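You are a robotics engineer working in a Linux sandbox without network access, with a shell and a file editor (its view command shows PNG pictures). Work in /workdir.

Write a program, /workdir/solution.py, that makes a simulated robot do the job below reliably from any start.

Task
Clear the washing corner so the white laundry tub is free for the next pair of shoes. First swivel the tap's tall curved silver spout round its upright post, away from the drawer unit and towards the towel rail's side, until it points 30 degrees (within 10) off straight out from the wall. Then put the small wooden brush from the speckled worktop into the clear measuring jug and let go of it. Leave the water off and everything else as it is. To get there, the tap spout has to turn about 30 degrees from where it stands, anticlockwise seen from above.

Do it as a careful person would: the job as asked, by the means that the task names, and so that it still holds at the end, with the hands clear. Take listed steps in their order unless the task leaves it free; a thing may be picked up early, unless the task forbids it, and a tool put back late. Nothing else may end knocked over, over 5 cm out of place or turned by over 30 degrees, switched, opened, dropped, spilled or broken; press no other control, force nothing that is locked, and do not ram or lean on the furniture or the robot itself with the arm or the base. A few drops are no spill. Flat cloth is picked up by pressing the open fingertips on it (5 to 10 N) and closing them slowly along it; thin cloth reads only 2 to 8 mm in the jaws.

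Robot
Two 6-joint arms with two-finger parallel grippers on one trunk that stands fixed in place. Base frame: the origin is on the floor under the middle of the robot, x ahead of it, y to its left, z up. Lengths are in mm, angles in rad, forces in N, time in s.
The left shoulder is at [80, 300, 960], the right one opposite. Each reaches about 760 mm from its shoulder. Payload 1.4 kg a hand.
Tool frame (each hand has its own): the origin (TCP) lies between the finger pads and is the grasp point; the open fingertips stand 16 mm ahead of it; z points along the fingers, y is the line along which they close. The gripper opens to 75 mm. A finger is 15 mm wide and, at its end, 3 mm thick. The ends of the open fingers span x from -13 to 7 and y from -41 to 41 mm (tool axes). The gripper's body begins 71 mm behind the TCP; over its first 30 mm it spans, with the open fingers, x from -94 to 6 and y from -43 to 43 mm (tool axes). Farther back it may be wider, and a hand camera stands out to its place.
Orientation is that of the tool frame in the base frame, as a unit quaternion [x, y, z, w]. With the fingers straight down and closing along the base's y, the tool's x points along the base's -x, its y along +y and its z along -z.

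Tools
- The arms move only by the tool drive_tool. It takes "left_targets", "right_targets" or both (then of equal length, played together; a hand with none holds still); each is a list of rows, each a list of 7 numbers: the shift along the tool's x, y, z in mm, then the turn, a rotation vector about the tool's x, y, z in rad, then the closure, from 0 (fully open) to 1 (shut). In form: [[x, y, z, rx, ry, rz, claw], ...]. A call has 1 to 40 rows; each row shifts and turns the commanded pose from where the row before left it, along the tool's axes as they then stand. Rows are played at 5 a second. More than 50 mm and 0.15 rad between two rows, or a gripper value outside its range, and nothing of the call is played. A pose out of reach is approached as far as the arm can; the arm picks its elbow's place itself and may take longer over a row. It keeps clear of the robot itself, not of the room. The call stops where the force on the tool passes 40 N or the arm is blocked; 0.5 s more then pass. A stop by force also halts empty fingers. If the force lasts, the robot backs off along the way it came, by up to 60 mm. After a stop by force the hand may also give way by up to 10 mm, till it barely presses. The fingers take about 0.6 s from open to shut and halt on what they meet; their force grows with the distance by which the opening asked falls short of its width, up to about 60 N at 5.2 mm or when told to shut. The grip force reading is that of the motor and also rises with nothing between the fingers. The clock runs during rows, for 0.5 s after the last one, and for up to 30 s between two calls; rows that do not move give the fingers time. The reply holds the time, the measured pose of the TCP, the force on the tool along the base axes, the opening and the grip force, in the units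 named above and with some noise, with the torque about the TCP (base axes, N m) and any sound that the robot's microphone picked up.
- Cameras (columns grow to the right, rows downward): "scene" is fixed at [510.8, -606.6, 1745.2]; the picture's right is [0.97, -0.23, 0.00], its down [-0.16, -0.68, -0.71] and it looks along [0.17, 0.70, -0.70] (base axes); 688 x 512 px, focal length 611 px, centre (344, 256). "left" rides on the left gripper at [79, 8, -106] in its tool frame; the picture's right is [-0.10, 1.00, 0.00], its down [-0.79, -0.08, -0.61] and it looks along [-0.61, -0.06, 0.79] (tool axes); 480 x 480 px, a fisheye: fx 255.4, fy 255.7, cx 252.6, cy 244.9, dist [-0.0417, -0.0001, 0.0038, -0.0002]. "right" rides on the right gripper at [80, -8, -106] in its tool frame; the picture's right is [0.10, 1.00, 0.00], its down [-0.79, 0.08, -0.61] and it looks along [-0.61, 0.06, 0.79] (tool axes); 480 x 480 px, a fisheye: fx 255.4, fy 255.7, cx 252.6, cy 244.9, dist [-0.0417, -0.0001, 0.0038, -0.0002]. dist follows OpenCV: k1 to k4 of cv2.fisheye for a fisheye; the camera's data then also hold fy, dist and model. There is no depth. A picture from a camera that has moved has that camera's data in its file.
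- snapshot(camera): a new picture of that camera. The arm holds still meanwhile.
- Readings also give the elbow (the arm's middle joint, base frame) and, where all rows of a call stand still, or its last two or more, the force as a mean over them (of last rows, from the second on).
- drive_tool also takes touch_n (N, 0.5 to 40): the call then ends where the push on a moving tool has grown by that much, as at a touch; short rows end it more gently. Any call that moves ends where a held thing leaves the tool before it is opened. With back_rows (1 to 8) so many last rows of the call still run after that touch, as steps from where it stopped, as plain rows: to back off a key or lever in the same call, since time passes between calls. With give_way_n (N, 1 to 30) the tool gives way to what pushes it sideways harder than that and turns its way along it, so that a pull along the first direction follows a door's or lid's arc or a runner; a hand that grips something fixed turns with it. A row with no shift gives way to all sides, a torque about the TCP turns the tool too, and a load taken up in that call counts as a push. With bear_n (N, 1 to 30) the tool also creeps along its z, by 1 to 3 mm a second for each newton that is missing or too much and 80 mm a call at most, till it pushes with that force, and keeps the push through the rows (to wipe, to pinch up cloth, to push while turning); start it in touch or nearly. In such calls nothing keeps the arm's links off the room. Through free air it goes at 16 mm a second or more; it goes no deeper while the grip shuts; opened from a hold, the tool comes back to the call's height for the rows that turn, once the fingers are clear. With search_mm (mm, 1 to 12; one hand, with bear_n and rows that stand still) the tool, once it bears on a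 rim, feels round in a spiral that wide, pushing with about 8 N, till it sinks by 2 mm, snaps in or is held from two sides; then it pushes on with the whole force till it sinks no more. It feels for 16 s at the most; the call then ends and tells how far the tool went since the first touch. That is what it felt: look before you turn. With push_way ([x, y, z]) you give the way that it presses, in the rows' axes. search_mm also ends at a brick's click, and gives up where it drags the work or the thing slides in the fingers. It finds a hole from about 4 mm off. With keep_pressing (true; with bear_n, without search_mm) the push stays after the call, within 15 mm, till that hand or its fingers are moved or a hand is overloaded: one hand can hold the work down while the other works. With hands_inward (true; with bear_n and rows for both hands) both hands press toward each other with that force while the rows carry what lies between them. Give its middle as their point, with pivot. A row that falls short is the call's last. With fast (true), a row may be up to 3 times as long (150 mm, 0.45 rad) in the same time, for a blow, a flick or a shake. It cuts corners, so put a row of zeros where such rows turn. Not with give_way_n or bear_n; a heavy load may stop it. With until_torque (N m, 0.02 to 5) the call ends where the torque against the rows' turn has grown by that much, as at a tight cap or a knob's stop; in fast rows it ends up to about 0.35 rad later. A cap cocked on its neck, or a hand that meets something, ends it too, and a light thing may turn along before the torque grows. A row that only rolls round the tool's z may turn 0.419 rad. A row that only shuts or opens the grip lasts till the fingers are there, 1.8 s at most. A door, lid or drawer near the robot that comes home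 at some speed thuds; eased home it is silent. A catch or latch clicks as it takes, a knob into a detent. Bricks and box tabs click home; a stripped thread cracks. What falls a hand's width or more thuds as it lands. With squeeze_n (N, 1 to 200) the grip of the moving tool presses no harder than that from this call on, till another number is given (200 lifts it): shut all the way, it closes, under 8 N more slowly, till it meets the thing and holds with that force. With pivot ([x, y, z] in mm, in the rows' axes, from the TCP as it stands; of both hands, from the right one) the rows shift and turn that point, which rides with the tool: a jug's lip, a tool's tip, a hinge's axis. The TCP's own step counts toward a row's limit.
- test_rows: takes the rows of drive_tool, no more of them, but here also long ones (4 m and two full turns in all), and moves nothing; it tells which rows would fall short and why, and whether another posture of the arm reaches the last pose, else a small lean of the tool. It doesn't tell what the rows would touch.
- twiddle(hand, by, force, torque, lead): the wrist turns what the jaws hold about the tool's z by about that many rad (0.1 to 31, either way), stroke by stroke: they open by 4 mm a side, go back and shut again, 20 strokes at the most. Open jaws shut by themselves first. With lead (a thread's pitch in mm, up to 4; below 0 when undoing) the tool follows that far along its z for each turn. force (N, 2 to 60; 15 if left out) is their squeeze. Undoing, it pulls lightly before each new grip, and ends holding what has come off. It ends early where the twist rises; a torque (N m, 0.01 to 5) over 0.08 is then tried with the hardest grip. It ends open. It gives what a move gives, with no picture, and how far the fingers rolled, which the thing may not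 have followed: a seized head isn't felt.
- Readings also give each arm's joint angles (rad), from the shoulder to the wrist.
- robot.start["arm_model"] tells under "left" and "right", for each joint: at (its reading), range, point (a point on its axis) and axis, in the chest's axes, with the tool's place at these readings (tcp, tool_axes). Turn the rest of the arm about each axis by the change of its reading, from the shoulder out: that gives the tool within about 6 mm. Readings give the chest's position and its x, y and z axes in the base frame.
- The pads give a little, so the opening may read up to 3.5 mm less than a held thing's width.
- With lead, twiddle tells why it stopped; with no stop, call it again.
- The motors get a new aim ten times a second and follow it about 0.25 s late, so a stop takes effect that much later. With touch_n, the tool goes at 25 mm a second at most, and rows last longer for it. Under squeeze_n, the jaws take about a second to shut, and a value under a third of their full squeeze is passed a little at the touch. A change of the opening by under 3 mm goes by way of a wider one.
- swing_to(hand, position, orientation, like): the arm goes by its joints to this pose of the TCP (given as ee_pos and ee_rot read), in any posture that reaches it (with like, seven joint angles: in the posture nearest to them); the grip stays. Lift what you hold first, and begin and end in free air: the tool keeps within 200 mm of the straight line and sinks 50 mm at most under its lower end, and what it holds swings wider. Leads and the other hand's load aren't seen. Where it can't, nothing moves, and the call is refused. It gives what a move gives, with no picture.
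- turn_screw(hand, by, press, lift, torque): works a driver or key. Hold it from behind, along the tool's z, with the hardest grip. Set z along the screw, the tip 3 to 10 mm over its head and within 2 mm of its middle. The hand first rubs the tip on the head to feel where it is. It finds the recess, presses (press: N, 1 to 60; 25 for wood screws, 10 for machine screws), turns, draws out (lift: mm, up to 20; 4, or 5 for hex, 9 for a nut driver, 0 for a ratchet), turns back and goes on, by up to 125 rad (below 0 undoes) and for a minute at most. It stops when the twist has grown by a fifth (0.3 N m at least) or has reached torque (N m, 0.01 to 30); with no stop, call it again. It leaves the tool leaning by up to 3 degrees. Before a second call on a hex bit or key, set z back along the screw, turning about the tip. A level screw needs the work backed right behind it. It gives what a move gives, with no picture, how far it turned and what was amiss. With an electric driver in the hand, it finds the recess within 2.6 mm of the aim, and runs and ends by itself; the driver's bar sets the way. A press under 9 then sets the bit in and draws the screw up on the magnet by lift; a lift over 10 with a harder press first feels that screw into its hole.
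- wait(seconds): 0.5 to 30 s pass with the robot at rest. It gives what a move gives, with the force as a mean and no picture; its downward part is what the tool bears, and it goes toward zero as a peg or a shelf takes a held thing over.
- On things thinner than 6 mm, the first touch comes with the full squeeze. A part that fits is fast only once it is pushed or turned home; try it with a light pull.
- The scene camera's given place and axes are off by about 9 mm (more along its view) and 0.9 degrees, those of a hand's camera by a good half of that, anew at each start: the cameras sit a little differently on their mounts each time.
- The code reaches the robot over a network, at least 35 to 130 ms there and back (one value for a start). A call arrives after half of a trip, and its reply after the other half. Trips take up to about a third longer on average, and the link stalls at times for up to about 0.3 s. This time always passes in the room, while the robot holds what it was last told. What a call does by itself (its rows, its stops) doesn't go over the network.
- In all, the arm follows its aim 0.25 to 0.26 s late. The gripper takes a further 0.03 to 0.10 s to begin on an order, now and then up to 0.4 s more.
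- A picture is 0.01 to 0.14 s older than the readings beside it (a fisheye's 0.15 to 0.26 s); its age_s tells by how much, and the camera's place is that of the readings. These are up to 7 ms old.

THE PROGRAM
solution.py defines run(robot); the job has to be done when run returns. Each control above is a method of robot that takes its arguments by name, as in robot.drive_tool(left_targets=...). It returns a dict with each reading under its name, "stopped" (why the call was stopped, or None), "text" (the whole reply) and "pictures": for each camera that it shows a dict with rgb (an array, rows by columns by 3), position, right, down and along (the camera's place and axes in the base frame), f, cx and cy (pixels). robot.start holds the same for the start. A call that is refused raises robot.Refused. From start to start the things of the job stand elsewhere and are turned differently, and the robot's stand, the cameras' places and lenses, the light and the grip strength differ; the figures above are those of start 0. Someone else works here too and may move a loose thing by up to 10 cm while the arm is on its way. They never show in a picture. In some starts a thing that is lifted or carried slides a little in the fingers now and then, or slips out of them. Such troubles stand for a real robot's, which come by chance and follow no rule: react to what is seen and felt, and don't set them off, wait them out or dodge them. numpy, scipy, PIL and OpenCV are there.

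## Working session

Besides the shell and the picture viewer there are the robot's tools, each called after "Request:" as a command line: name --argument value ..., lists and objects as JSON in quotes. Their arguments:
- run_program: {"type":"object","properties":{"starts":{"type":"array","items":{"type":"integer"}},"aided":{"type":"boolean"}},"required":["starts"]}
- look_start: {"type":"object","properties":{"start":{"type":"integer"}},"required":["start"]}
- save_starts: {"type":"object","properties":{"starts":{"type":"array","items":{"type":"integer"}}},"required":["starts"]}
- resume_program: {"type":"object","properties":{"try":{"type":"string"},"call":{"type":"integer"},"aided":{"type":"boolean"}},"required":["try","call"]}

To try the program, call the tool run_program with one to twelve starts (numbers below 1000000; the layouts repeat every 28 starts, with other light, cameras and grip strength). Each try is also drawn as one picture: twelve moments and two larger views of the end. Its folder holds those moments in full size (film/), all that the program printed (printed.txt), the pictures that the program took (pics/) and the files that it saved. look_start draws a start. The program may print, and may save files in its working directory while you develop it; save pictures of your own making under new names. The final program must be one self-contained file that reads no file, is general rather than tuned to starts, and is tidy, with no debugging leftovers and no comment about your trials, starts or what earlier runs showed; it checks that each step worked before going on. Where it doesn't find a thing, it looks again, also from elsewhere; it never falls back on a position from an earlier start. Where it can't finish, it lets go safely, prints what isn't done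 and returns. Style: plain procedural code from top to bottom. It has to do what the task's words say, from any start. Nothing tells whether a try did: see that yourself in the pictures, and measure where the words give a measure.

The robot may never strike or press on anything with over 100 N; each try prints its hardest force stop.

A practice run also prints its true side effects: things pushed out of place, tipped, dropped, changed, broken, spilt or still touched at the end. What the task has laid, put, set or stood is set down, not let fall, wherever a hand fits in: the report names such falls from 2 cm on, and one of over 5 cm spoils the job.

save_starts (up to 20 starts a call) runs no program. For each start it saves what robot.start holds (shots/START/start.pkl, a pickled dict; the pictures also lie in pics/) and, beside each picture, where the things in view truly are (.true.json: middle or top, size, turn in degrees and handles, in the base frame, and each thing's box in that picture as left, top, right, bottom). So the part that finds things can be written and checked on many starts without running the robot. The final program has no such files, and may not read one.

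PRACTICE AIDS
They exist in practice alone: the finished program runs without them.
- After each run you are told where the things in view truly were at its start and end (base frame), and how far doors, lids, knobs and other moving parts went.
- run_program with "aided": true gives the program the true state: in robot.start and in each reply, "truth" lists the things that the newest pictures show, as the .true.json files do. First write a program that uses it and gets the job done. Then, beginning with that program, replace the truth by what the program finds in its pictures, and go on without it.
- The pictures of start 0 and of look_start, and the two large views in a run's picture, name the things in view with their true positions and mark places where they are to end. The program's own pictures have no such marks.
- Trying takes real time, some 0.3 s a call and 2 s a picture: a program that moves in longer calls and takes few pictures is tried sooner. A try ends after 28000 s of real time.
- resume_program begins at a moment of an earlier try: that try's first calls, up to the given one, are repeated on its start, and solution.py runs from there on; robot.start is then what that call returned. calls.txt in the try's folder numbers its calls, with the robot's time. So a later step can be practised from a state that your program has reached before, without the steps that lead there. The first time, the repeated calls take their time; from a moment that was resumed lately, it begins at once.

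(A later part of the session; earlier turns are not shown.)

View /workdir/runs/012_start70/film.png

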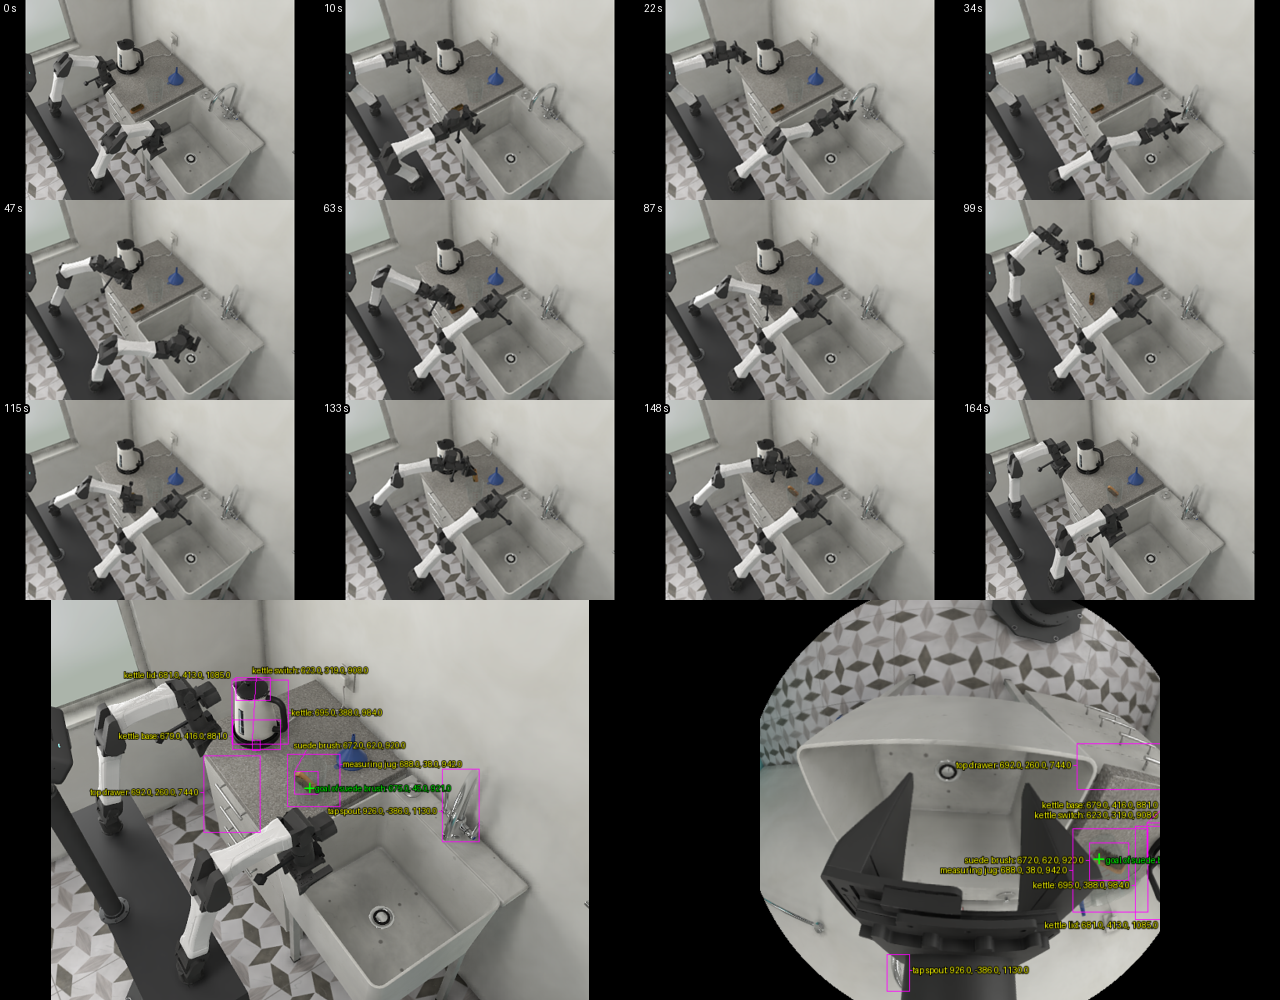

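Request:
run_program --starts '[71,72,73,75,76,77,78,79,80,81,82,83]' --aided true

```text
start 71: the program ran to its end; ended at 210 s after 117 calls; force stops 0; side effects: none; picture: runs/013_start71/film.png
truly, at the start (base frame, mm): tap spout middle [917.0, -300.0, 1130.0], turned to 0.0 degrees (shut 0.0, open 60.0); suede brush middle [520.0, 70.0, 885.0], turned -180.0 degrees; measuring jug middle [642.0, 200.0, 942.0], turned -12.0 degrees; kettle switch middle [623.0, 369.0, 908.0], turned to 0.0 degrees (shut 0.0, open 14.0); top drawer middle [692.0, 310.0, 744.0], slid to 0.0 (shut 0.0, open 445.0); kettle base middle [679.0, 466.0, 881.0], turned -60.0 degrees; kettle middle [695.0, 438.0, 984.0], turned -60.0 degrees; kettle lid middle [681.0, 463.0, 1085.0], turned to -0.0 degrees (shut 0.0, open 82.0); second drawer middle [692.0, 310.0, 609.0], slid to 0.0 (shut 0.0, open 445.0)
truly, at the end (base frame, mm): tap spout middle [926.0, -336.0, 1130.0], turned to 27.8 degrees (shut 0.0, open 60.0); suede brush middle [601.0, 207.0, 924.0], turned -13.0 degrees; measuring jug middle [648.0, 199.0, 942.0], turned -11.0 degrees; kettle switch middle [623.0, 369.0, 908.0], turned to 0.0 degrees (shut 0.0, open 14.0); kettle lid middle [681.0, 463.0, 1085.0], turned to -0.0 degrees (shut 0.0, open 82.0); kettle middle [695.0, 438.0, 984.0], turned -60.0 degrees; kettle base middle [679.0, 466.0, 881.0], turned -60.0 degrees; top drawer middle [692.0, 310.0, 744.0], slid to 0.0 (shut 0.0, open 445.0)
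truly, parts that move: tap spout turns from 0 (shut) to 60 (open) degrees: 0 at the start, 0 to 27.8 on the way, 27.8 at the end; kettle switch turns from 0 (shut) to 14 (open) degrees: 0 at the start, 0 to 0 on the way, 0 at the end; top drawer slides from 0 (shut) to 445 (open) mm: 0 at the start, 0 to 0 on the way, 0 at the end; kettle lid turns from 0 (shut) to 82 (open) degrees: -0 at the start, -0 to -0 on the way, -0 at the end; second drawer slides from 0 (shut) to 445 (open) mm: 0 at the start, 0 to 0 on the way, 0 at the end; hot tap turns from 0 (shut) to 85 (open) degrees: 0 at the start, 0 to 0 on the way, 0 at the end; cold tap turns from 0 (shut) to 85 (open) degrees: -0 at the start, -0 to -0 on the way, -0 at the end; third drawer slides from 0 (shut) to 445 (open) mm: 0 at the start, 0 to 0 on the way, 0 at the end
The spout stands at 1 degrees.
The spout stands at 28 degrees.
Done: the spout is turned and the brush is in the jug.

start 72: the program ran to its end; ended at 161 s after 92 calls; force stops 0; side effects: none; picture: runs/013_start72/film.png
truly, at the start (base frame, mm): tap spout middle [917.0, -300.0, 1130.0], turned to 0.0 degrees (shut 0.0, open 60.0); suede brush middle [520.0, 70.0, 885.0], turned -180.0 degrees; measuring jug middle [681.0, 190.0, 942.0], turned 107.0 degrees; kettle switch middle [623.0, 369.0, 908.0], turned to 0.0 degrees (shut 0.0, open 14.0); kettle base middle [679.0, 466.0, 881.0], turned -60.0 degrees; top drawer middle [692.0, 310.0, 744.0], slid to 0.0 (shut 0.0, open 445.0); kettle middle [695.0, 438.0, 984.0], turned -60.0 degrees; kettle lid middle [681.0, 463.0, 1085.0], turned to -0.0 degrees (shut 0.0, open 82.0); second drawer middle [692.0, 310.0, 609.0], slid to 0.0 (shut 0.0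, open 445.0)
truly, at the end (base frame, mm): tap spout middle [927.0, -337.0, 1130.0], turned to 28.6 degrees (shut 0.0, open 60.0); suede brush middle [663.0, 184.0, 922.0], turned 169.0 degrees; measuring jug middle [680.0, 190.0, 942.0], turned 107.0 degrees; kettle switch middle [623.0, 369.0, 908.0], turned to 0.0 degrees (shut 0.0, open 14.0); kettle lid middle [681.0, 463.0, 1085.0], turned to -0.0 degrees (shut 0.0, open 82.0); kettle middle [695.0, 438.0, 984.0], turned -60.0 degrees; kettle base middle [679.0, 466.0, 881.0], turned -60.0 degrees; top drawer middle [692.0, 310.0, 744.0], slid to 0.0 (shut 0.0, open 445.0)
truly, parts that move: tap spout turns from 0 (shut) to 60 (open) degrees: 0 at the start, 0 to 28.6 on the way, 28.6 at the end; kettle switch turns from 0 (shut) to 14 (open) degrees: 0 at the start, 0 to 0 on the way, 0 at the end; top drawer slides from 0 (shut) to 445 (open) mm: 0 at the start, 0 to 0 on the way, 0 at the end; kettle lid turns from 0 (shut) to 82 (open) degrees: -0 at the start, -0 to -0 on the way, -0 at the end; second drawer slides from 0 (shut) to 445 (open) mm: 0 at the start, 0 to 0 on the way, 0 at the end; hot tap turns from 0 (shut) to 85 (open) degrees: 0 at the start, 0 to 0 on the way, 0 at the end; cold tap turns from 0 (shut) to 85 (open) degrees: -0 at the start, -0 to -0 on the way, -0 at the end
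The spout stands at 0 degrees.
The spout stands at 28 degrees.
Done: the spout is turned and the brush is in the jug.

start 73: the program ran to its end; ended at 161 s after 92 calls; force stops 0; side effects: none; picture: runs/013_start73/film.png
truly, at the start (base frame, mm): tap spout middle [917.0, -300.0, 1130.0], turned to 0.0 degrees (shut 0.0, open 60.0); suede brush middle [539.0, 57.0, 885.0], turned -5.0 degrees; measuring jug middle [600.0, 197.0, 942.0], turned 29.0 degrees; kettle switch middle [623.0, 369.0, 908.0], turned to 0.0 degrees (shut 0.0, open 14.0); top drawer middle [692.0, 310.0, 744.0], slid to 0.0 (shut 0.0, open 445.0); kettle base middle [679.0, 466.0, 881.0], turned -60.0 degrees; kettle middle [695.0, 438.0, 984.0], turned -60.0 degrees; kettle lid middle [681.0, 463.0, 1085.0], turned to -0.0 degrees (shut 0.0, open 82.0); second drawer middle [692.0, 310.0, 609.0], slid to 0.0 (shut 0.0, open 445.0)
truly, at the end (base frame, mm): tap spout middle [927.0, -338.0, 1130.0], turned to 29.3 degrees (shut 0.0, open 60.0); suede brush middle [600.0, 188.0, 925.0], turned 171.0 degrees; measuring jug middle [601.0, 197.0, 942.0], turned 29.0 degrees; kettle switch middle [623.0, 369.0, 908.0], turned to 0.0 degrees (shut 0.0, open 14.0); kettle lid middle [681.0, 463.0, 1085.0], turned to -0.0 degrees (shut 0.0, open 82.0); kettle middle [695.0, 438.0, 984.0], turned -60.0 degrees; kettle base middle [679.0, 466.0, 881.0], turned -60.0 degrees; top drawer middle [692.0, 310.0, 744.0], slid to 0.0 (shut 0.0, open 445.0)
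truly, parts that move: tap spout turns from 0 (shut) to 60 (open) degrees: 0 at the start, 0 to 29.3 on the way, 29.3 at the end; kettle switch turns from 0 (shut) to 14 (open) degrees: 0 at the start, 0 to 0 on the way, 0 at the end; top drawer slides from 0 (shut) to 445 (open) mm: 0 at the start, 0 to 0 on the way, 0 at the end; kettle lid turns from 0 (shut) to 82 (open) degrees: -0 at the start, -0 to -0 on the way, -0 at the end; second drawer slides from 0 (shut) to 445 (open) mm: 0 at the start, 0 to 0 on the way, 0 at the end; hot tap turns from 0 (shut) to 85 (open) degrees: 0 at the start, 0 to 0 on the way, 0 at the end; cold tap turns from 0 (shut) to 85 (open) degrees: -0 at the start, -0 to -0 on the way, -0 at the end
The spout stands at 0 degrees.
The spout stands at 29 degrees.
Done: the spout is turned and the brush is in the jug.

start 75: the program ran to its end; ended at 170 s after 98 calls; force stops 0; side effects: none; picture: runs/013_start75/film.png
truly, at the start (base frame, mm): tap spout middle [917.0, -300.0, 1130.0], turned to 0.0 degrees (shut 0.0, open 60.0); suede brush middle [508.0, 203.0, 885.0], turned -40.0 degrees; measuring jug middle [679.0, 190.0, 942.0], turned -7.0 degrees; kettle switch middle [623.0, 369.0, 908.0], turned to 0.0 degrees (shut 0.0, open 14.0); top drawer middle [692.0, 310.0, 744.0], slid to 0.0 (shut 0.0, open 445.0); kettle base middle [679.0, 466.0, 881.0], turned -60.0 degrees; kettle middle [695.0, 438.0, 984.0], turned -60.0 degrees; kettle lid middle [681.0, 463.0, 1085.0], turned to -0.0 degrees (shut 0.0, open 82.0); second drawer middle [692.0, 310.0, 609.0], slid to 0.0 (shut 0.0, open 445.0)
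truly, at the end (base frame, mm): tap spout middle [926.0, -336.0, 1130.0], turned to 27.5 degrees (shut 0.0, open 60.0); suede brush middle [645.0, 205.0, 924.0], turned -44.0 degrees; measuring jug middle [677.0, 190.0, 942.0], turned -7.0 degrees; kettle switch middle [623.0, 369.0, 908.0], turned to 0.0 degrees (shut 0.0, open 14.0); kettle lid middle [681.0, 463.0, 1085.0], turned to -0.0 degrees (shut 0.0, open 82.0); kettle middle [695.0, 438.0, 984.0], turned -60.0 degrees; kettle base middle [679.0, 466.0, 881.0], turned -60.0 degrees; top drawer middle [692.0, 310.0, 744.0], slid to 0.0 (shut 0.0, open 445.0)
truly, parts that move: tap spout turns from 0 (shut) to 60 (open) degrees: 0 at the start, 0 to 27.5 on the way, 27.5 at the end; kettle switch turns from 0 (shut) to 14 (open) degrees: 0 at the start, 0 to 0 on the way, 0 at the end; top drawer slides from 0 (shut) to 445 (open) mm: 0 at the start, 0 to 0 on the way, 0 at the end; kettle lid turns from 0 (shut) to 82 (open) degrees: -0 at the start, -0 to -0 on the way, -0 at the end; second drawer slides from 0 (shut) to 445 (open) mm: 0 at the start, 0 to 0 on the way, 0 at the end; hot tap turns from 0 (shut) to 85 (open) degrees: 0 at the start, 0 to 0 on the way, 0 at the end; cold tap turns from 0 (shut) to 85 (open) degrees: -0 at the start, -0 to -0 on the way, -0 at the end
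The spout stands at -0 degrees.
The spout stands at 27 degrees.
Done: the spout is turned and the brush is in the jug.

start 76: the program ran to its end; ended at 160 s after 92 calls; force stops 0; side effects: none; picture: runs/013_start76/film.png
truly, at the start (base frame, mm): tap spout middle [917.0, -250.0, 1130.0], turned to 0.0 degrees (shut 0.0, open 60.0); suede brush middle [559.0, 209.0, 885.0], turned -38.0 degrees; measuring jug middle [689.0, 212.0, 942.0], turned 85.0 degrees; kettle switch middle [623.0, 419.0, 908.0], turned to 0.0 degrees (shut 0.0, open 14.0); top drawer middle [692.0, 360.0, 744.0], slid to 0.0 (shut 0.0, open 445.0); kettle base middle [679.0, 516.0, 881.0], turned -60.0 degrees; kettle middle [695.0, 488.0, 984.0], turned -60.0 degrees; kettle lid middle [681.0, 513.0, 1085.0], turned to -0.0 degrees (shut 0.0, open 82.0); second drawer middle [692.0, 360.0, 609.0], slid to 0.0 (shut 0.0, open 445.0)
truly, at the end (base frame, mm): tap spout middle [927.0, -287.0, 1130.0], turned to 28.7 degrees (shut 0.0, open 60.0); suede brush middle [690.0, 218.0, 921.0], turned -134.0 degrees; measuring jug middle [690.0, 212.0, 942.0], turned 85.0 degrees; kettle switch middle [623.0, 419.0, 908.0], turned to 0.0 degrees (shut 0.0, open 14.0); kettle lid middle [681.0, 513.0, 1085.0], turned to -0.0 degrees (shut 0.0, open 82.0); kettle middle [695.0, 488.0, 984.0], turned -60.0 degrees; kettle base middle [679.0, 516.0, 881.0], turned -60.0 degrees; top drawer middle [692.0, 360.0, 744.0], slid to 0.0 (shut 0.0, open 445.0)
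truly, parts that move: tap spout turns from 0 (shut) to 60 (open) degrees: 0 at the start, 0 to 28.7 on the way, 28.7 at the end; kettle switch turns from 0 (shut) to 14 (open) degrees: 0 at the start, 0 to 0 on the way, 0 at the end; top drawer slides from 0 (shut) to 445 (open) mm: 0 at the start, 0 to 0 on the way, 0 at the end; kettle lid turns from 0 (shut) to 82 (open) degrees: -0 at the start, -0 to -0 on the way, -0 at the end; second drawer slides from 0 (shut) to 445 (open) mm: 0 at the start, 0 to 0 on the way, 0 at the end; hot tap turns from 0 (shut) to 85 (open) degrees: 0 at the start, 0 to 0 on the way, 0 at the end; cold tap turns from 0 (shut) to 85 (open) degrees: -0 at the start, -0 to -0 on the way, -0 at the end
The spout stands at 0 degrees.
The spout stands at 28 degrees.
Done: the spout is turned and the brush is in the jug.

start 77: the program ran to its end; ended at 76 s after 45 calls; force stops 0; side effects: none; picture: runs/013_start77/film.png
truly, at the start (base frame, mm): tap spout middle [917.0, -250.0, 1130.0], turned to 0.0 degrees (shut 0.0, open 60.0); suede brush middle [503.0, 182.0, 885.0], turned -90.0 degrees; measuring jug middle [680.0, 238.0, 942.0], turned -178.0 degrees; kettle switch middle [623.0, 419.0, 908.0], turned to 0.0 degrees (shut 0.0, open 14.0); top drawer middle [692.0, 360.0, 744.0], slid to 0.0 (shut 0.0, open 445.0); kettle base middle [679.0, 516.0, 881.0], turned -60.0 degrees; kettle middle [695.0, 488.0, 984.0], turned -60.0 degrees; kettle lid middle [681.0, 513.0, 1085.0], turned to -0.0 degrees (shut 0.0, open 82.0); second drawer middle [692.0, 360.0, 609.0], slid to 0.0 (shut 0.0, open 445.0)
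truly, at the end (base frame, mm): tap spout middle [921.0, -273.0, 1130.0], turned to 17.1 degrees (shut 0.0, open 60.0); suede brush middle [503.0, 182.0, 885.0], turned -90.0 degrees; measuring jug middle [680.0, 238.0, 942.0], turned -178.0 degrees; kettle switch middle [623.0, 419.0, 908.0], turned to 0.0 degrees (shut 0.0, open 14.0); kettle lid middle [681.0, 513.0, 1085.0], turned to -0.0 degrees (shut 0.0, open 82.0); kettle middle [695.0, 488.0, 984.0], turned -60.0 degrees; kettle base middle [679.0, 516.0, 881.0], turned -60.0 degrees; top drawer middle [692.0, 360.0, 744.0], slid to 0.0 (shut 0.0, open 445.0)
truly, parts that move: tap spout turns from 0 (shut) to 60 (open) degrees: 0 at the start, 0 to 17.1 on the way, 17.1 at the end; kettle switch turns from 0 (shut) to 14 (open) degrees: 0 at the start, 0 to 0 on the way, 0 at the end; top drawer slides from 0 (shut) to 445 (open) mm: 0 at the start, 0 to 0 on the way, 0 at the end; kettle lid turns from 0 (shut) to 82 (open) degrees: -0 at the start, -0 to -0 on the way, -0 at the end; second drawer slides from 0 (shut) to 445 (open) mm: 0 at the start, 0 to 0 on the way, 0 at the end; hot tap turns from 0 (shut) to 85 (open) degrees: 0 at the start, 0 to 0 on the way, 0 at the end; cold tap turns from 0 (shut) to 85 (open) degrees: -0 at the start, -0 to -0 on the way, -0 at the end
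The spout stands at 0 degrees.
The right hand stopped: stopped in row 7 (right hand): the arm was blocked; the commanded pose is now the measured one
The spout stands at 18 degrees.
The right hand stopped: stopped in row 7 (right hand): the arm was blocked; the commanded pose is now the measured one
The spout stands at 17 degrees.
The right hand stopped: out of reach
The spout stands at 17 degrees.
Not done: the spout is not at its goal, and the brush is not in the jug.

start 78: the program did not end by itself; ended at 69 s after 44 calls; force stops 0; side effects: suede brush is still touched; picture: runs/013_start78/film.png
truly, at the start (base frame, mm): tap spout middle [917.0, -300.0, 1130.0], turned to 0.0 degrees (shut 0.0, open 60.0); suede brush middle [520.0, 70.0, 885.0], turned -180.0 degrees; measuring jug middle [697.0, 100.0, 942.0], turned -123.0 degrees; kettle switch middle [623.0, 369.0, 908.0], turned to 0.0 degrees (shut 0.0, open 14.0); kettle base middle [679.0, 466.0, 881.0], turned -60.0 degrees; top drawer middle [692.0, 310.0, 744.0], slid to 0.0 (shut 0.0, open 445.0); kettle middle [695.0, 438.0, 984.0], turned -60.0 degrees; kettle lid middle [681.0, 463.0, 1085.0], turned to -0.0 degrees (shut 0.0, open 82.0); second drawer middle [692.0, 310.0, 609.0], slid to 0.0 (shut 0.0, open 445.0)
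truly, at the end (base frame, mm): tap spout middle [927.0, -338.0, 1130.0], turned to 29.3 degrees (shut 0.0, open 60.0); suede brush middle [518.0, 72.0, 902.0], turned 180.0 degrees; measuring jug middle [697.0, 100.0, 942.0], turned -123.0 degrees; kettle switch middle [623.0, 369.0, 908.0], turned to 0.0 degrees (shut 0.0, open 14.0); top drawer middle [692.0, 310.0, 744.0], slid to 0.0 (shut 0.0, open 445.0); funnel middle [888.0, 150.0, 932.0], turned -180.0 degrees; hot tap middle [995.0, -236.0, 931.0], turned to 0.0 degrees (shut 0.0, open 85.0); kettle middle [695.0, 438.0, 984.0], turned -60.0 degrees; second drawer middle [692.0, 310.0, 609.0], slid to 0.0 (shut 0.0, open 445.0); kettle base middle [679.0, 466.0, 881.0], turned -60.0 degrees; cold tap middle [995.0, -364.0, 931.0], turned to -0.0 degrees (shut 0.0, open 85.0)
truly, parts that move: tap spout turns from 0 (shut) to 60 (open) degrees: 0 at the start, 0 to 29.3 on the way, 29.3 at the end; kettle switch turns from 0 (shut) to 14 (open) degrees: 0 at the start, 0 to 0 on the way, 0 at the end; top drawer slides from 0 (shut) to 445 (open) mm: 0 at the start, 0 to 0 on the way, 0 at the end; kettle lid turns from 0 (shut) to 82 (open) degrees: -0 at the start, -0 to -0 on the way, -0 at the end; second drawer slides from 0 (shut) to 445 (open) mm: 0 at the start, 0 to 0 on the way, 0 at the end; hot tap turns from 0 (shut) to 85 (open) degrees: 0 at the start, 0 to 0 on the way, 0 at the end; cold tap turns from 0 (shut) to 85 (open) degrees: -0 at the start, -0 to -0 on the way, -0 at the end
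The spout stands at 0 degrees.
The spout stands at 30 degrees.

start 79: the program ran to its end; ended at 129 s after 72 calls; force stops 0; side effects: none; picture: runs/013_start79/film.png
truly, at the start (base frame, mm): tap spout middle [917.0, -300.0, 1130.0], turned to 0.0 degrees (shut 0.0, open 60.0); suede brush middle [527.0, 151.0, 885.0], turned -80.0 degrees; measuring jug middle [671.0, 144.0, 942.0], turned 72.0 degrees; kettle base middle [679.0, 466.0, 881.0], turned -60.0 degrees; top drawer middle [692.0, 310.0, 744.0], slid to 0.0 (shut 0.0, open 445.0); kettle middle [695.0, 438.0, 984.0], turned -60.0 degrees; kettle lid middle [681.0, 463.0, 1085.0], turned to -0.0 degrees (shut 0.0, open 82.0); second drawer middle [692.0, 310.0, 609.0], slid to 0.0 (shut 0.0, open 445.0)
truly, at the end (base frame, mm): tap spout middle [926.0, -337.0, 1130.0], turned to 28.4 degrees (shut 0.0, open 60.0); suede brush middle [643.0, 132.0, 922.0], turned -12.0 degrees; measuring jug middle [671.0, 144.0, 942.0], turned 72.0 degrees; kettle switch middle [623.0, 369.0, 908.0], turned to 0.0 degrees (shut 0.0, open 14.0); kettle lid middle [681.0, 463.0, 1085.0], turned to -0.0 degrees (shut 0.0, open 82.0); kettle middle [695.0, 438.0, 984.0], turned -60.0 degrees; kettle base middle [679.0, 466.0, 881.0], turned -60.0 degrees; top drawer middle [692.0, 310.0, 744.0], slid to 0.0 (shut 0.0, open 445.0)
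truly, parts that move: tap spout turns from 0 (shut) to 60 (open) degrees: 0 at the start, 0 to 28.4 on the way, 28.4 at the end; top drawer slides from 0 (shut) to 445 (open) mm: 0 at the start, 0 to 0 on the way, 0 at the end; kettle lid turns from 0 (shut) to 82 (open) degrees: -0 at the start, -0 to -0 on the way, -0 at the end; second drawer slides from 0 (shut) to 445 (open) mm: 0 at the start, 0 to 0 on the way, 0 at the end; kettle switch turns from 0 (shut) to 14 (open) degrees: 0 at the start, 0 to 0 on the way, 0 at the end; hot tap turns from 0 (shut) to 85 (open) degrees: 0 at the start, 0 to 0 on the way, 0 at the end; cold tap turns from 0 (shut) to 85 (open) degrees: -0 at the start, -0 to -0 on the way, -0 at the end
The spout stands at 0 degrees.
The spout stands at 29 degrees.
Done: the spout is turned and the brush is in the jug.

start 80: the program ran to its end; ended at 166 s after 92 calls; force stops 0; side effects: none; picture: runs/013_start80/film.png
truly, at the start (base frame, mm): tap spout middle [917.0, -300.0, 1130.0], turned to 0.0 degrees (shut 0.0, open 60.0); suede brush middle [520.0, 70.0, 885.0], turned -180.0 degrees; measuring jug middle [631.0, 202.0, 942.0], turned 22.0 degrees; kettle switch middle [623.0, 369.0, 908.0], turned to 0.0 degrees (shut 0.0, open 14.0); top drawer middle [692.0, 310.0, 744.0], slid to 0.0 (shut 0.0, open 445.0); kettle base middle [679.0, 466.0, 881.0], turned -60.0 degrees; kettle middle [695.0, 438.0, 984.0], turned -60.0 degrees; kettle lid middle [681.0, 463.0, 1085.0], turned to -0.0 degrees (shut 0.0, open 82.0); second drawer middle [692.0, 310.0, 609.0], slid to 0.0 (shut 0.0, open 445.0)
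truly, at the end (base frame, mm): tap spout middle [926.0, -337.0, 1130.0], turned to 28.1 degrees (shut 0.0, open 60.0); suede brush middle [619.0, 194.0, 910.0], turned 168.0 degrees; measuring jug middle [635.0, 200.0, 942.0], turned 22.0 degrees; kettle switch middle [623.0, 369.0, 908.0], turned to 0.0 degrees (shut 0.0, open 14.0); kettle lid middle [681.0, 463.0, 1085.0], turned to -0.0 degrees (shut 0.0, open 82.0); kettle middle [695.0, 438.0, 984.0], turned -60.0 degrees; kettle base middle [679.0, 466.0, 881.0], turned -60.0 degrees; top drawer middle [692.0, 310.0, 744.0], slid to 0.0 (shut 0.0, open 445.0)
truly, parts that move: tap spout turns from 0 (shut) to 60 (open) degrees: 0 at the start, 0 to 28.1 on the way, 28.1 at the end; kettle switch turns from 0 (shut) to 14 (open) degrees: 0 at the start, 0 to 0 on the way, 0 at the end; top drawer slides from 0 (shut) to 445 (open) mm: 0 at the start, 0 to 0 on the way, 0 at the end; kettle lid turns from 0 (shut) to 82 (open) degrees: -0 at the start, -0 to -0 on the way, -0 at the end; second drawer slides from 0 (shut) to 445 (open) mm: 0 at the start, 0 to 0 on the way, 0 at the end; hot tap turns from 0 (shut) to 85 (open) degrees: 0 at the start, 0 to 0 on the way, 0 at the end; cold tap turns from 0 (shut) to 85 (open) degrees: -0 at the start, -0 to -0 on the way, -0 at the end; third drawer slides from 0 (shut) to 445 (open) mm: 0 at the start, 0 to 0 on the way, 0 at the end
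The spout stands at -0 degrees.
The spout stands at 28 degrees.
Done: the spout is turned and the brush is in the jug.

start 81: the program ran to its end; ended at 165 s after 94 calls; force stops 0; side effects: none; picture: runs/013_start81/film.png
truly, at the start (base frame, mm): tap spout middle [917.0, -300.0, 1130.0], turned to 0.0 degrees (shut 0.0, open 60.0); suede brush middle [536.0, 111.0, 885.0], turned -70.0 degrees; measuring jug middle [675.0, 92.0, 942.0], turned 92.0 degrees; kettle switch middle [623.0, 369.0, 908.0], turned to 0.0 degrees (shut 0.0, open 14.0); kettle base middle [679.0, 466.0, 881.0], turned -60.0 degrees; top drawer middle [692.0, 310.0, 744.0], slid to 0.0 (shut 0.0, open 445.0); kettle middle [695.0, 438.0, 984.0], turned -60.0 degrees; kettle lid middle [681.0, 463.0, 1085.0], turned to -0.0 degrees (shut 0.0, open 82.0); second drawer middle [692.0, 310.0, 609.0], slid to 0.0 (shut 0.0, open 445.0)
truly, at the end (base frame, mm): tap spout middle [926.0, -337.0, 1130.0], turned to 28.3 degrees (shut 0.0, open 60.0); suede brush middle [654.0, 88.0, 923.0], turned -3.0 degrees; measuring jug middle [675.0, 93.0, 942.0], turned 92.0 degrees; kettle switch middle [623.0, 369.0, 908.0], turned to 0.0 degrees (shut 0.0, open 14.0); kettle lid middle [681.0, 463.0, 1085.0], turned to -0.0 degrees (shut 0.0, open 82.0); kettle middle [695.0, 438.0, 984.0], turned -60.0 degrees; kettle base middle [679.0, 466.0, 881.0], turned -60.0 degrees; top drawer middle [692.0, 310.0, 744.0], slid to 0.0 (shut 0.0, open 445.0)
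truly, parts that move: tap spout turns from 0 (shut) to 60 (open) degrees: 0 at the start, 0 to 28.3 on the way, 28.3 at the end; kettle switch turns from 0 (shut) to 14 (open) degrees: 0 at the start, 0 to 0 on the way, 0 at the end; top drawer slides from 0 (shut) to 445 (open) mm: 0 at the start, 0 to 0 on the way, 0 at the end; kettle lid turns from 0 (shut) to 82 (open) degrees: -0 at the start, -0 to -0 on the way, -0 at the end; second drawer slides from 0 (shut) to 445 (open) mm: 0 at the start, 0 to 0 on the way, 0 at the end; hot tap turns from 0 (shut) to 85 (open) degrees: 0 at the start, 0 to 0 on the way, 0 at the end; cold tap turns from 0 (shut) to 85 (open) degrees: -0 at the start, -0 to -0 on the way, -0 at the end; third drawer slides from 0 (shut) to 445 (open) mm: 0 at the start, 0 to 0 on the way, 0 at the end
The spout stands at 0 degrees.
The spout stands at 28 degrees.
Done: the spout is turned and the brush is in the jug.

start 82: the program ran to its end; ended at 160 s after 92 calls; force stops 0; side effects: none; picture: runs/013_start82/film.png
truly, at the start (base frame, mm): tap spout middle [917.0, -250.0, 1130.0], turned to 0.0 degrees (shut 0.0, open 60.0); suede brush middle [520.0, 120.0, 885.0], turned -180.0 degrees; measuring jug middle [699.0, 243.0, 942.0], turned -16.0 degrees; kettle switch middle [623.0, 419.0, 908.0], turned to 0.0 degrees (shut 0.0, open 14.0); top drawer middle [692.0, 360.0, 744.0], slid to 0.0 (shut 0.0, open 445.0); kettle base middle [679.0, 516.0, 881.0], turned -60.0 degrees; kettle middle [695.0, 488.0, 984.0], turned -60.0 degrees; kettle lid middle [681.0, 513.0, 1085.0], turned to -0.0 degrees (shut 0.0, open 82.0); second drawer middle [692.0, 360.0, 609.0], slid to 0.0 (shut 0.0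, open 445.0)
truly, at the end (base frame, mm): tap spout middle [927.0, -287.0, 1130.0], turned to 28.5 degrees (shut 0.0, open 60.0); suede brush middle [659.0, 240.0, 922.0], turned -154.0 degrees; measuring jug middle [697.0, 242.0, 942.0], turned -16.0 degrees; kettle switch middle [623.0, 419.0, 908.0], turned to 0.0 degrees (shut 0.0, open 14.0); kettle lid middle [681.0, 513.0, 1085.0], turned to -0.0 degrees (shut 0.0, open 82.0); kettle middle [695.0, 488.0, 984.0], turned -60.0 degrees; kettle base middle [679.0, 516.0, 881.0], turned -60.0 degrees; top drawer middle [692.0, 360.0, 744.0], slid to 0.0 (shut 0.0, open 445.0)
truly, parts that move: tap spout turns from 0 (shut) to 60 (open) degrees: 0 at the start, 0 to 28.5 on the way, 28.5 at the end; kettle switch turns from 0 (shut) to 14 (open) degrees: 0 at the start, 0 to 0 on the way, 0 at the end; top drawer slides from 0 (shut) to 445 (open) mm: 0 at the start, 0 to 0 on the way, 0 at the end; kettle lid turns from 0 (shut) to 82 (open) degrees: -0 at the start, -0 to -0 on the way, -0 at the end; second drawer slides from 0 (shut) to 445 (open) mm: 0 at the start, 0 to 0 on the way, 0 at the end; hot tap turns from 0 (shut) to 85 (open) degrees: 0 at the start, 0 to 0 on the way, 0 at the end; cold tap turns from 0 (shut) to 85 (open) degrees: -0 at the start, -0 to -0 on the way, -0 at the end
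The spout stands at -0 degrees.
The spout stands at 29 degrees.
Done: the spout is turned and the brush is in the jug.

start 83: the program ran to its end; ended at 189 s after 105 calls; force stops 0; side effects: none; picture: runs/013_start83/film.png
truly, at the start (base frame, mm): tap spout middle [917.0, -300.0, 1130.0], turned to 0.0 degrees (shut 0.0, open 60.0); suede brush middle [508.0, 40.0, 885.0], turned 168.0 degrees; measuring jug middle [607.0, 198.0, 942.0], turned -4.0 degrees; kettle switch middle [623.0, 369.0, 908.0], turned to 0.0 degrees (shut 0.0, open 14.0); top drawer middle [692.0, 310.0, 744.0], slid to 0.0 (shut 0.0, open 445.0); kettle base middle [679.0, 466.0, 881.0], turned -60.0 degrees; kettle middle [695.0, 438.0, 984.0], turned -60.0 degrees; second drawer middle [692.0, 310.0, 609.0], slid to 0.0 (shut 0.0, open 445.0)
truly, at the end (base frame, mm): tap spout middle [926.0, -337.0, 1130.0], turned to 28.4 degrees (shut 0.0, open 60.0); suede brush middle [611.0, 191.0, 925.0], turned -13.0 degrees; measuring jug middle [612.0, 195.0, 942.0], turned -1.0 degrees; kettle switch middle [623.0, 369.0, 908.0], turned to 0.0 degrees (shut 0.0, open 14.0); kettle lid middle [681.0, 463.0, 1085.0], turned to -0.0 degrees (shut 0.0, open 82.0); kettle middle [695.0, 438.0, 984.0], turned -60.0 degrees; kettle base middle [679.0, 466.0, 881.0], turned -60.0 degrees; top drawer middle [692.0, 310.0, 744.0], slid to 0.0 (shut 0.0, open 445.0)
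truly, parts that move: tap spout turns from 0 (shut) to 60 (open) degrees: 0 at the start, 0 to 28.4 on the way, 28.4 at the end; kettle switch turns from 0 (shut) to 14 (open) degrees: 0 at the start, 0 to 0 on the way, 0 at the end; top drawer slides from 0 (shut) to 445 (open) mm: 0 at the start, 0 to 0 on the way, 0 at the end; second drawer slides from 0 (shut) to 445 (open) mm: 0 at the start, 0 to 0 on the way, 0 at the end; kettle lid turns from 0 (shut) to 82 (open) degrees: -0 at the start, -0 to -0 on the way, -0 at the end; hot tap turns from 0 (shut) to 85 (open) degrees: 0 at the start, 0 to 0 on the way, 0 at the end; cold tap turns from 0 (shut) to 85 (open) degrees: -0 at the start, -0 to -0 on the way, -0 at the end
The spout stands at 0 degrees.
The spout stands at 29 degrees.
The jug may have been moved.
Done: the spout is turned and the brush is in the jug.
```

```bash
cd /workdir; cat runs/013_start77/out.txt | cut -c1-220; ls runs/013_start78; cat runs/013_start78/printed.txt; tail -5 runs/013_start78/calls.txt | cut -c1-300; free -g; nproc
```

```text
      TRUTH suede brush [503.0, 182.0, 885.0] -90.0 0 None
      TRUTH measuring jug [680.0, 238.0, 942.0] -178.0 0 None
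   #1 2.1 r 6 [ 399. -300. 1028.] F [4. 0. 1.] o 75.0 
   #2 4.8 r 11 [ 496. -298. 1136.] F [ 6. -0.  5.] o 75.0 
   #3 snapshot {'camera': 'right'}
mount_shift 0.0s [-5.1  0.7  4.8]
   #4 6.8 l 6 [ 395.  296. 1034.] F [ 4. -0.  0.] o 75.0 
   #5 9.7 l 12 [ 490.  300. 1145.] F [ 2. -0.  1.] o 75.0 
   #6 snapshot {'camera': 'left'}
mount_shift 0.0s [ 1.1 -3.1 -9.3]
   #7 11.8 r 7 [ 611. -187. 1065.] F [-5. -2. -1.] o 75.0 
   #8 snapshot {'camera': 'right'}
   #9 14.5 r 10 [ 609. -447. 1073.] F [-4.  2. -0.] o 75.0 
   #10 snapshot {'camera': 'right'}
find_spout 0.7s [ 996.  -248.8  940.     0. ] err [  1.    1.2 -10.    0. ]
>> The spout stands at 0 degrees.
   #11 17.8 r 9 [ 754. -253. 1044.] F [-7. -1.  0.] o 75.0 
   #12 snapshot {'camera': 'right'}
find_spout 0.2s [ 995.  -248.8  940.     0.3] err [  0.    1.2 -10.    0.3]
   #13 20.6 r 10 [ 826. -250. 1048.] F [14.  1.  1.] o 75.0 
   #14 22.4 r 6 [ 824. -272. 1067.] F [9. 1. 2.] o 75.0 
   #15 24.8 r 9 [ 827. -301. 1060.] F [7. 1. 0.] o 75.0 
      TRUTH tap spout [918.0, -259.0, 1130.0] None None 6.8
   #16 27.4 r 9 [ 828. -346. 1054.] F [13.  0. -2.] o 75.0 
      TRUTH tap spout [921.0, -273.0, 1130.0] None None 17.1
   #17 28.7 r 4 [ 826. -359. 1055.] F [-10.   1.  -0.] o 75.0 
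   #18 29.9 r 3 [ 827. -365. 1055.] F [ 8. -1.  2.] o 75.0 
   #19 30.9 r 2 [ 828. -367. 1046.] F [ 8. -1. -0.] o 75.0 
   #20 32.4 r 5 [ 816. -348. 1062.] F [-19.   0.   0.] o 75.0 
   #21 34.9 r 7 [ 746. -342.  984.] F [-7.  0.  0.] o 75.0 stopped in row 7 (right hand): the arm was blocked; the commanded pose is now the measured one
>> The right hand stopped: stopped in row 7 (right hand): the arm was blocked; the commanded pose is now the measured one
   #22 37.1 r 8 [ 618. -183. 1064.] F [-4. -3. -3.] o 75.0 
   #23 snapshot {'camera': 'right'}
   #24 39.8 r 10 [ 616. -445. 1080.] F [-4.  3. -0.] o 75.0 
   #25 snapshot {'camera': 'right'}
find_spout 0.7s [ 993.  -244.8  942.    17.7] err [-2.   5.2 -8.   0.6]
>> The spout stands at 18 degrees.
   #26 42.8 r 8 [ 763. -302. 1058.] F [-8. -0.  0.] o 75.0 
   #27 snapshot {'camera': 'right'}
find_spout 0.2s [ 994.  -246.8  941.    17.1] err [-1.   3.2 -9.   0. ]
   #28 45.9 r 10 [ 833. -302. 1046.] F [ 5.  0. -4.] o 75.0 
   #29 48.3 r 7 [ 824. -323. 1113.] F [-1.  1.  0.] o 75.0 stopped in row 7 (right hand): the arm was blocked; the commanded pose is now the measured one
>> The right hand stopped: stopped in row 7 (right hand): the arm was blocked; the commanded pose is now the measured one
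   #30 49.7 r 3 [ 832. -306. 1054.] F [ 9. -0. -2.] o 75.0 
   #31 51.7 r 7 [ 754. -305. 1080.] F [-11.   0.  -1.] o 75.0 
   #32 53.8 r 8 [ 623. -184. 1040.] F [-3. -2. -4.] o 75.0 
   #33 snapshot {'camera': 'right'}
   #34 56.5 r 10 [ 620. -446. 1063.] F [-3.  2. -2.] o 75.0 
   #35 snapshot {'camera': 'right'}
find_spout 0.7s [ 997.  -246.8  988.    16.8] err [ 2.   3.2 38.  -0.3]
>> The spout stands at 17 degrees.
   #36 59.6 r 8 [ 759. -302. 1075.] F [-5.  0.  0.] o 75.0 
   #37 snapshot {'camera': 'right'}
find_spout 0.2s [ 999.  -247.8  988.    16.8] err [ 4.   2.2 38.  -0.3]
   #38 62.3 r 10 [ 827. -303. 1071.] F [ 4.  0. -2.] o 75.0  ('right hand out of reach, approached as far as the arm can', 'row 9 (row 9: the arm is stretched; short by 5.0 mm and 0.0 rad)')
>> The right hand stopped: out of reach
   #39 64.7 r 9 [ 742. -303. 1124.] F [-13.   1.  -1.] o 75.0 
   #40 66.6 r 7 [ 614. -182. 1088.] F [4. 1. 1.] o 75.0 
   #41 snapshot {'camera': 'right'}
   #42 69.3 r 10 [ 609. -447. 1090.] F [-5.  2.  0.] o 75.0 
   #43 snapshot {'camera': 'right'}
find_spout 0.7s [ 996.  -245.8  937.    17.4] err [  1.    4.2 -13.    0.3]
>> The spout stands at 17 degrees.
>> Not done: the spout is not at its goal, and the brush is not in the jug.
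   #44 73.3 r 13 [ 401. -302. 1031.] F [ 0.  0. -2.] o 75.0 
   #45 76.3 l 12 [ 393.  297. 1038.] F [-5. -0. -2.] o 75.0 
calls.txt
film
film.png
pics
printed.txt
solution.py
The spout stands at 0 degrees.
The spout stands at 30 degrees.
40 63.5 s drive_tool
41 64.7 s drive_tool
42 67.1 s drive_tool
43 68.7 s drive_tool
44 68.7 s snapshot
               total        used        free      shared  buff/cache   available
Mem:               3           0           3           0           0           3
Swap:              0           0           0
2
```

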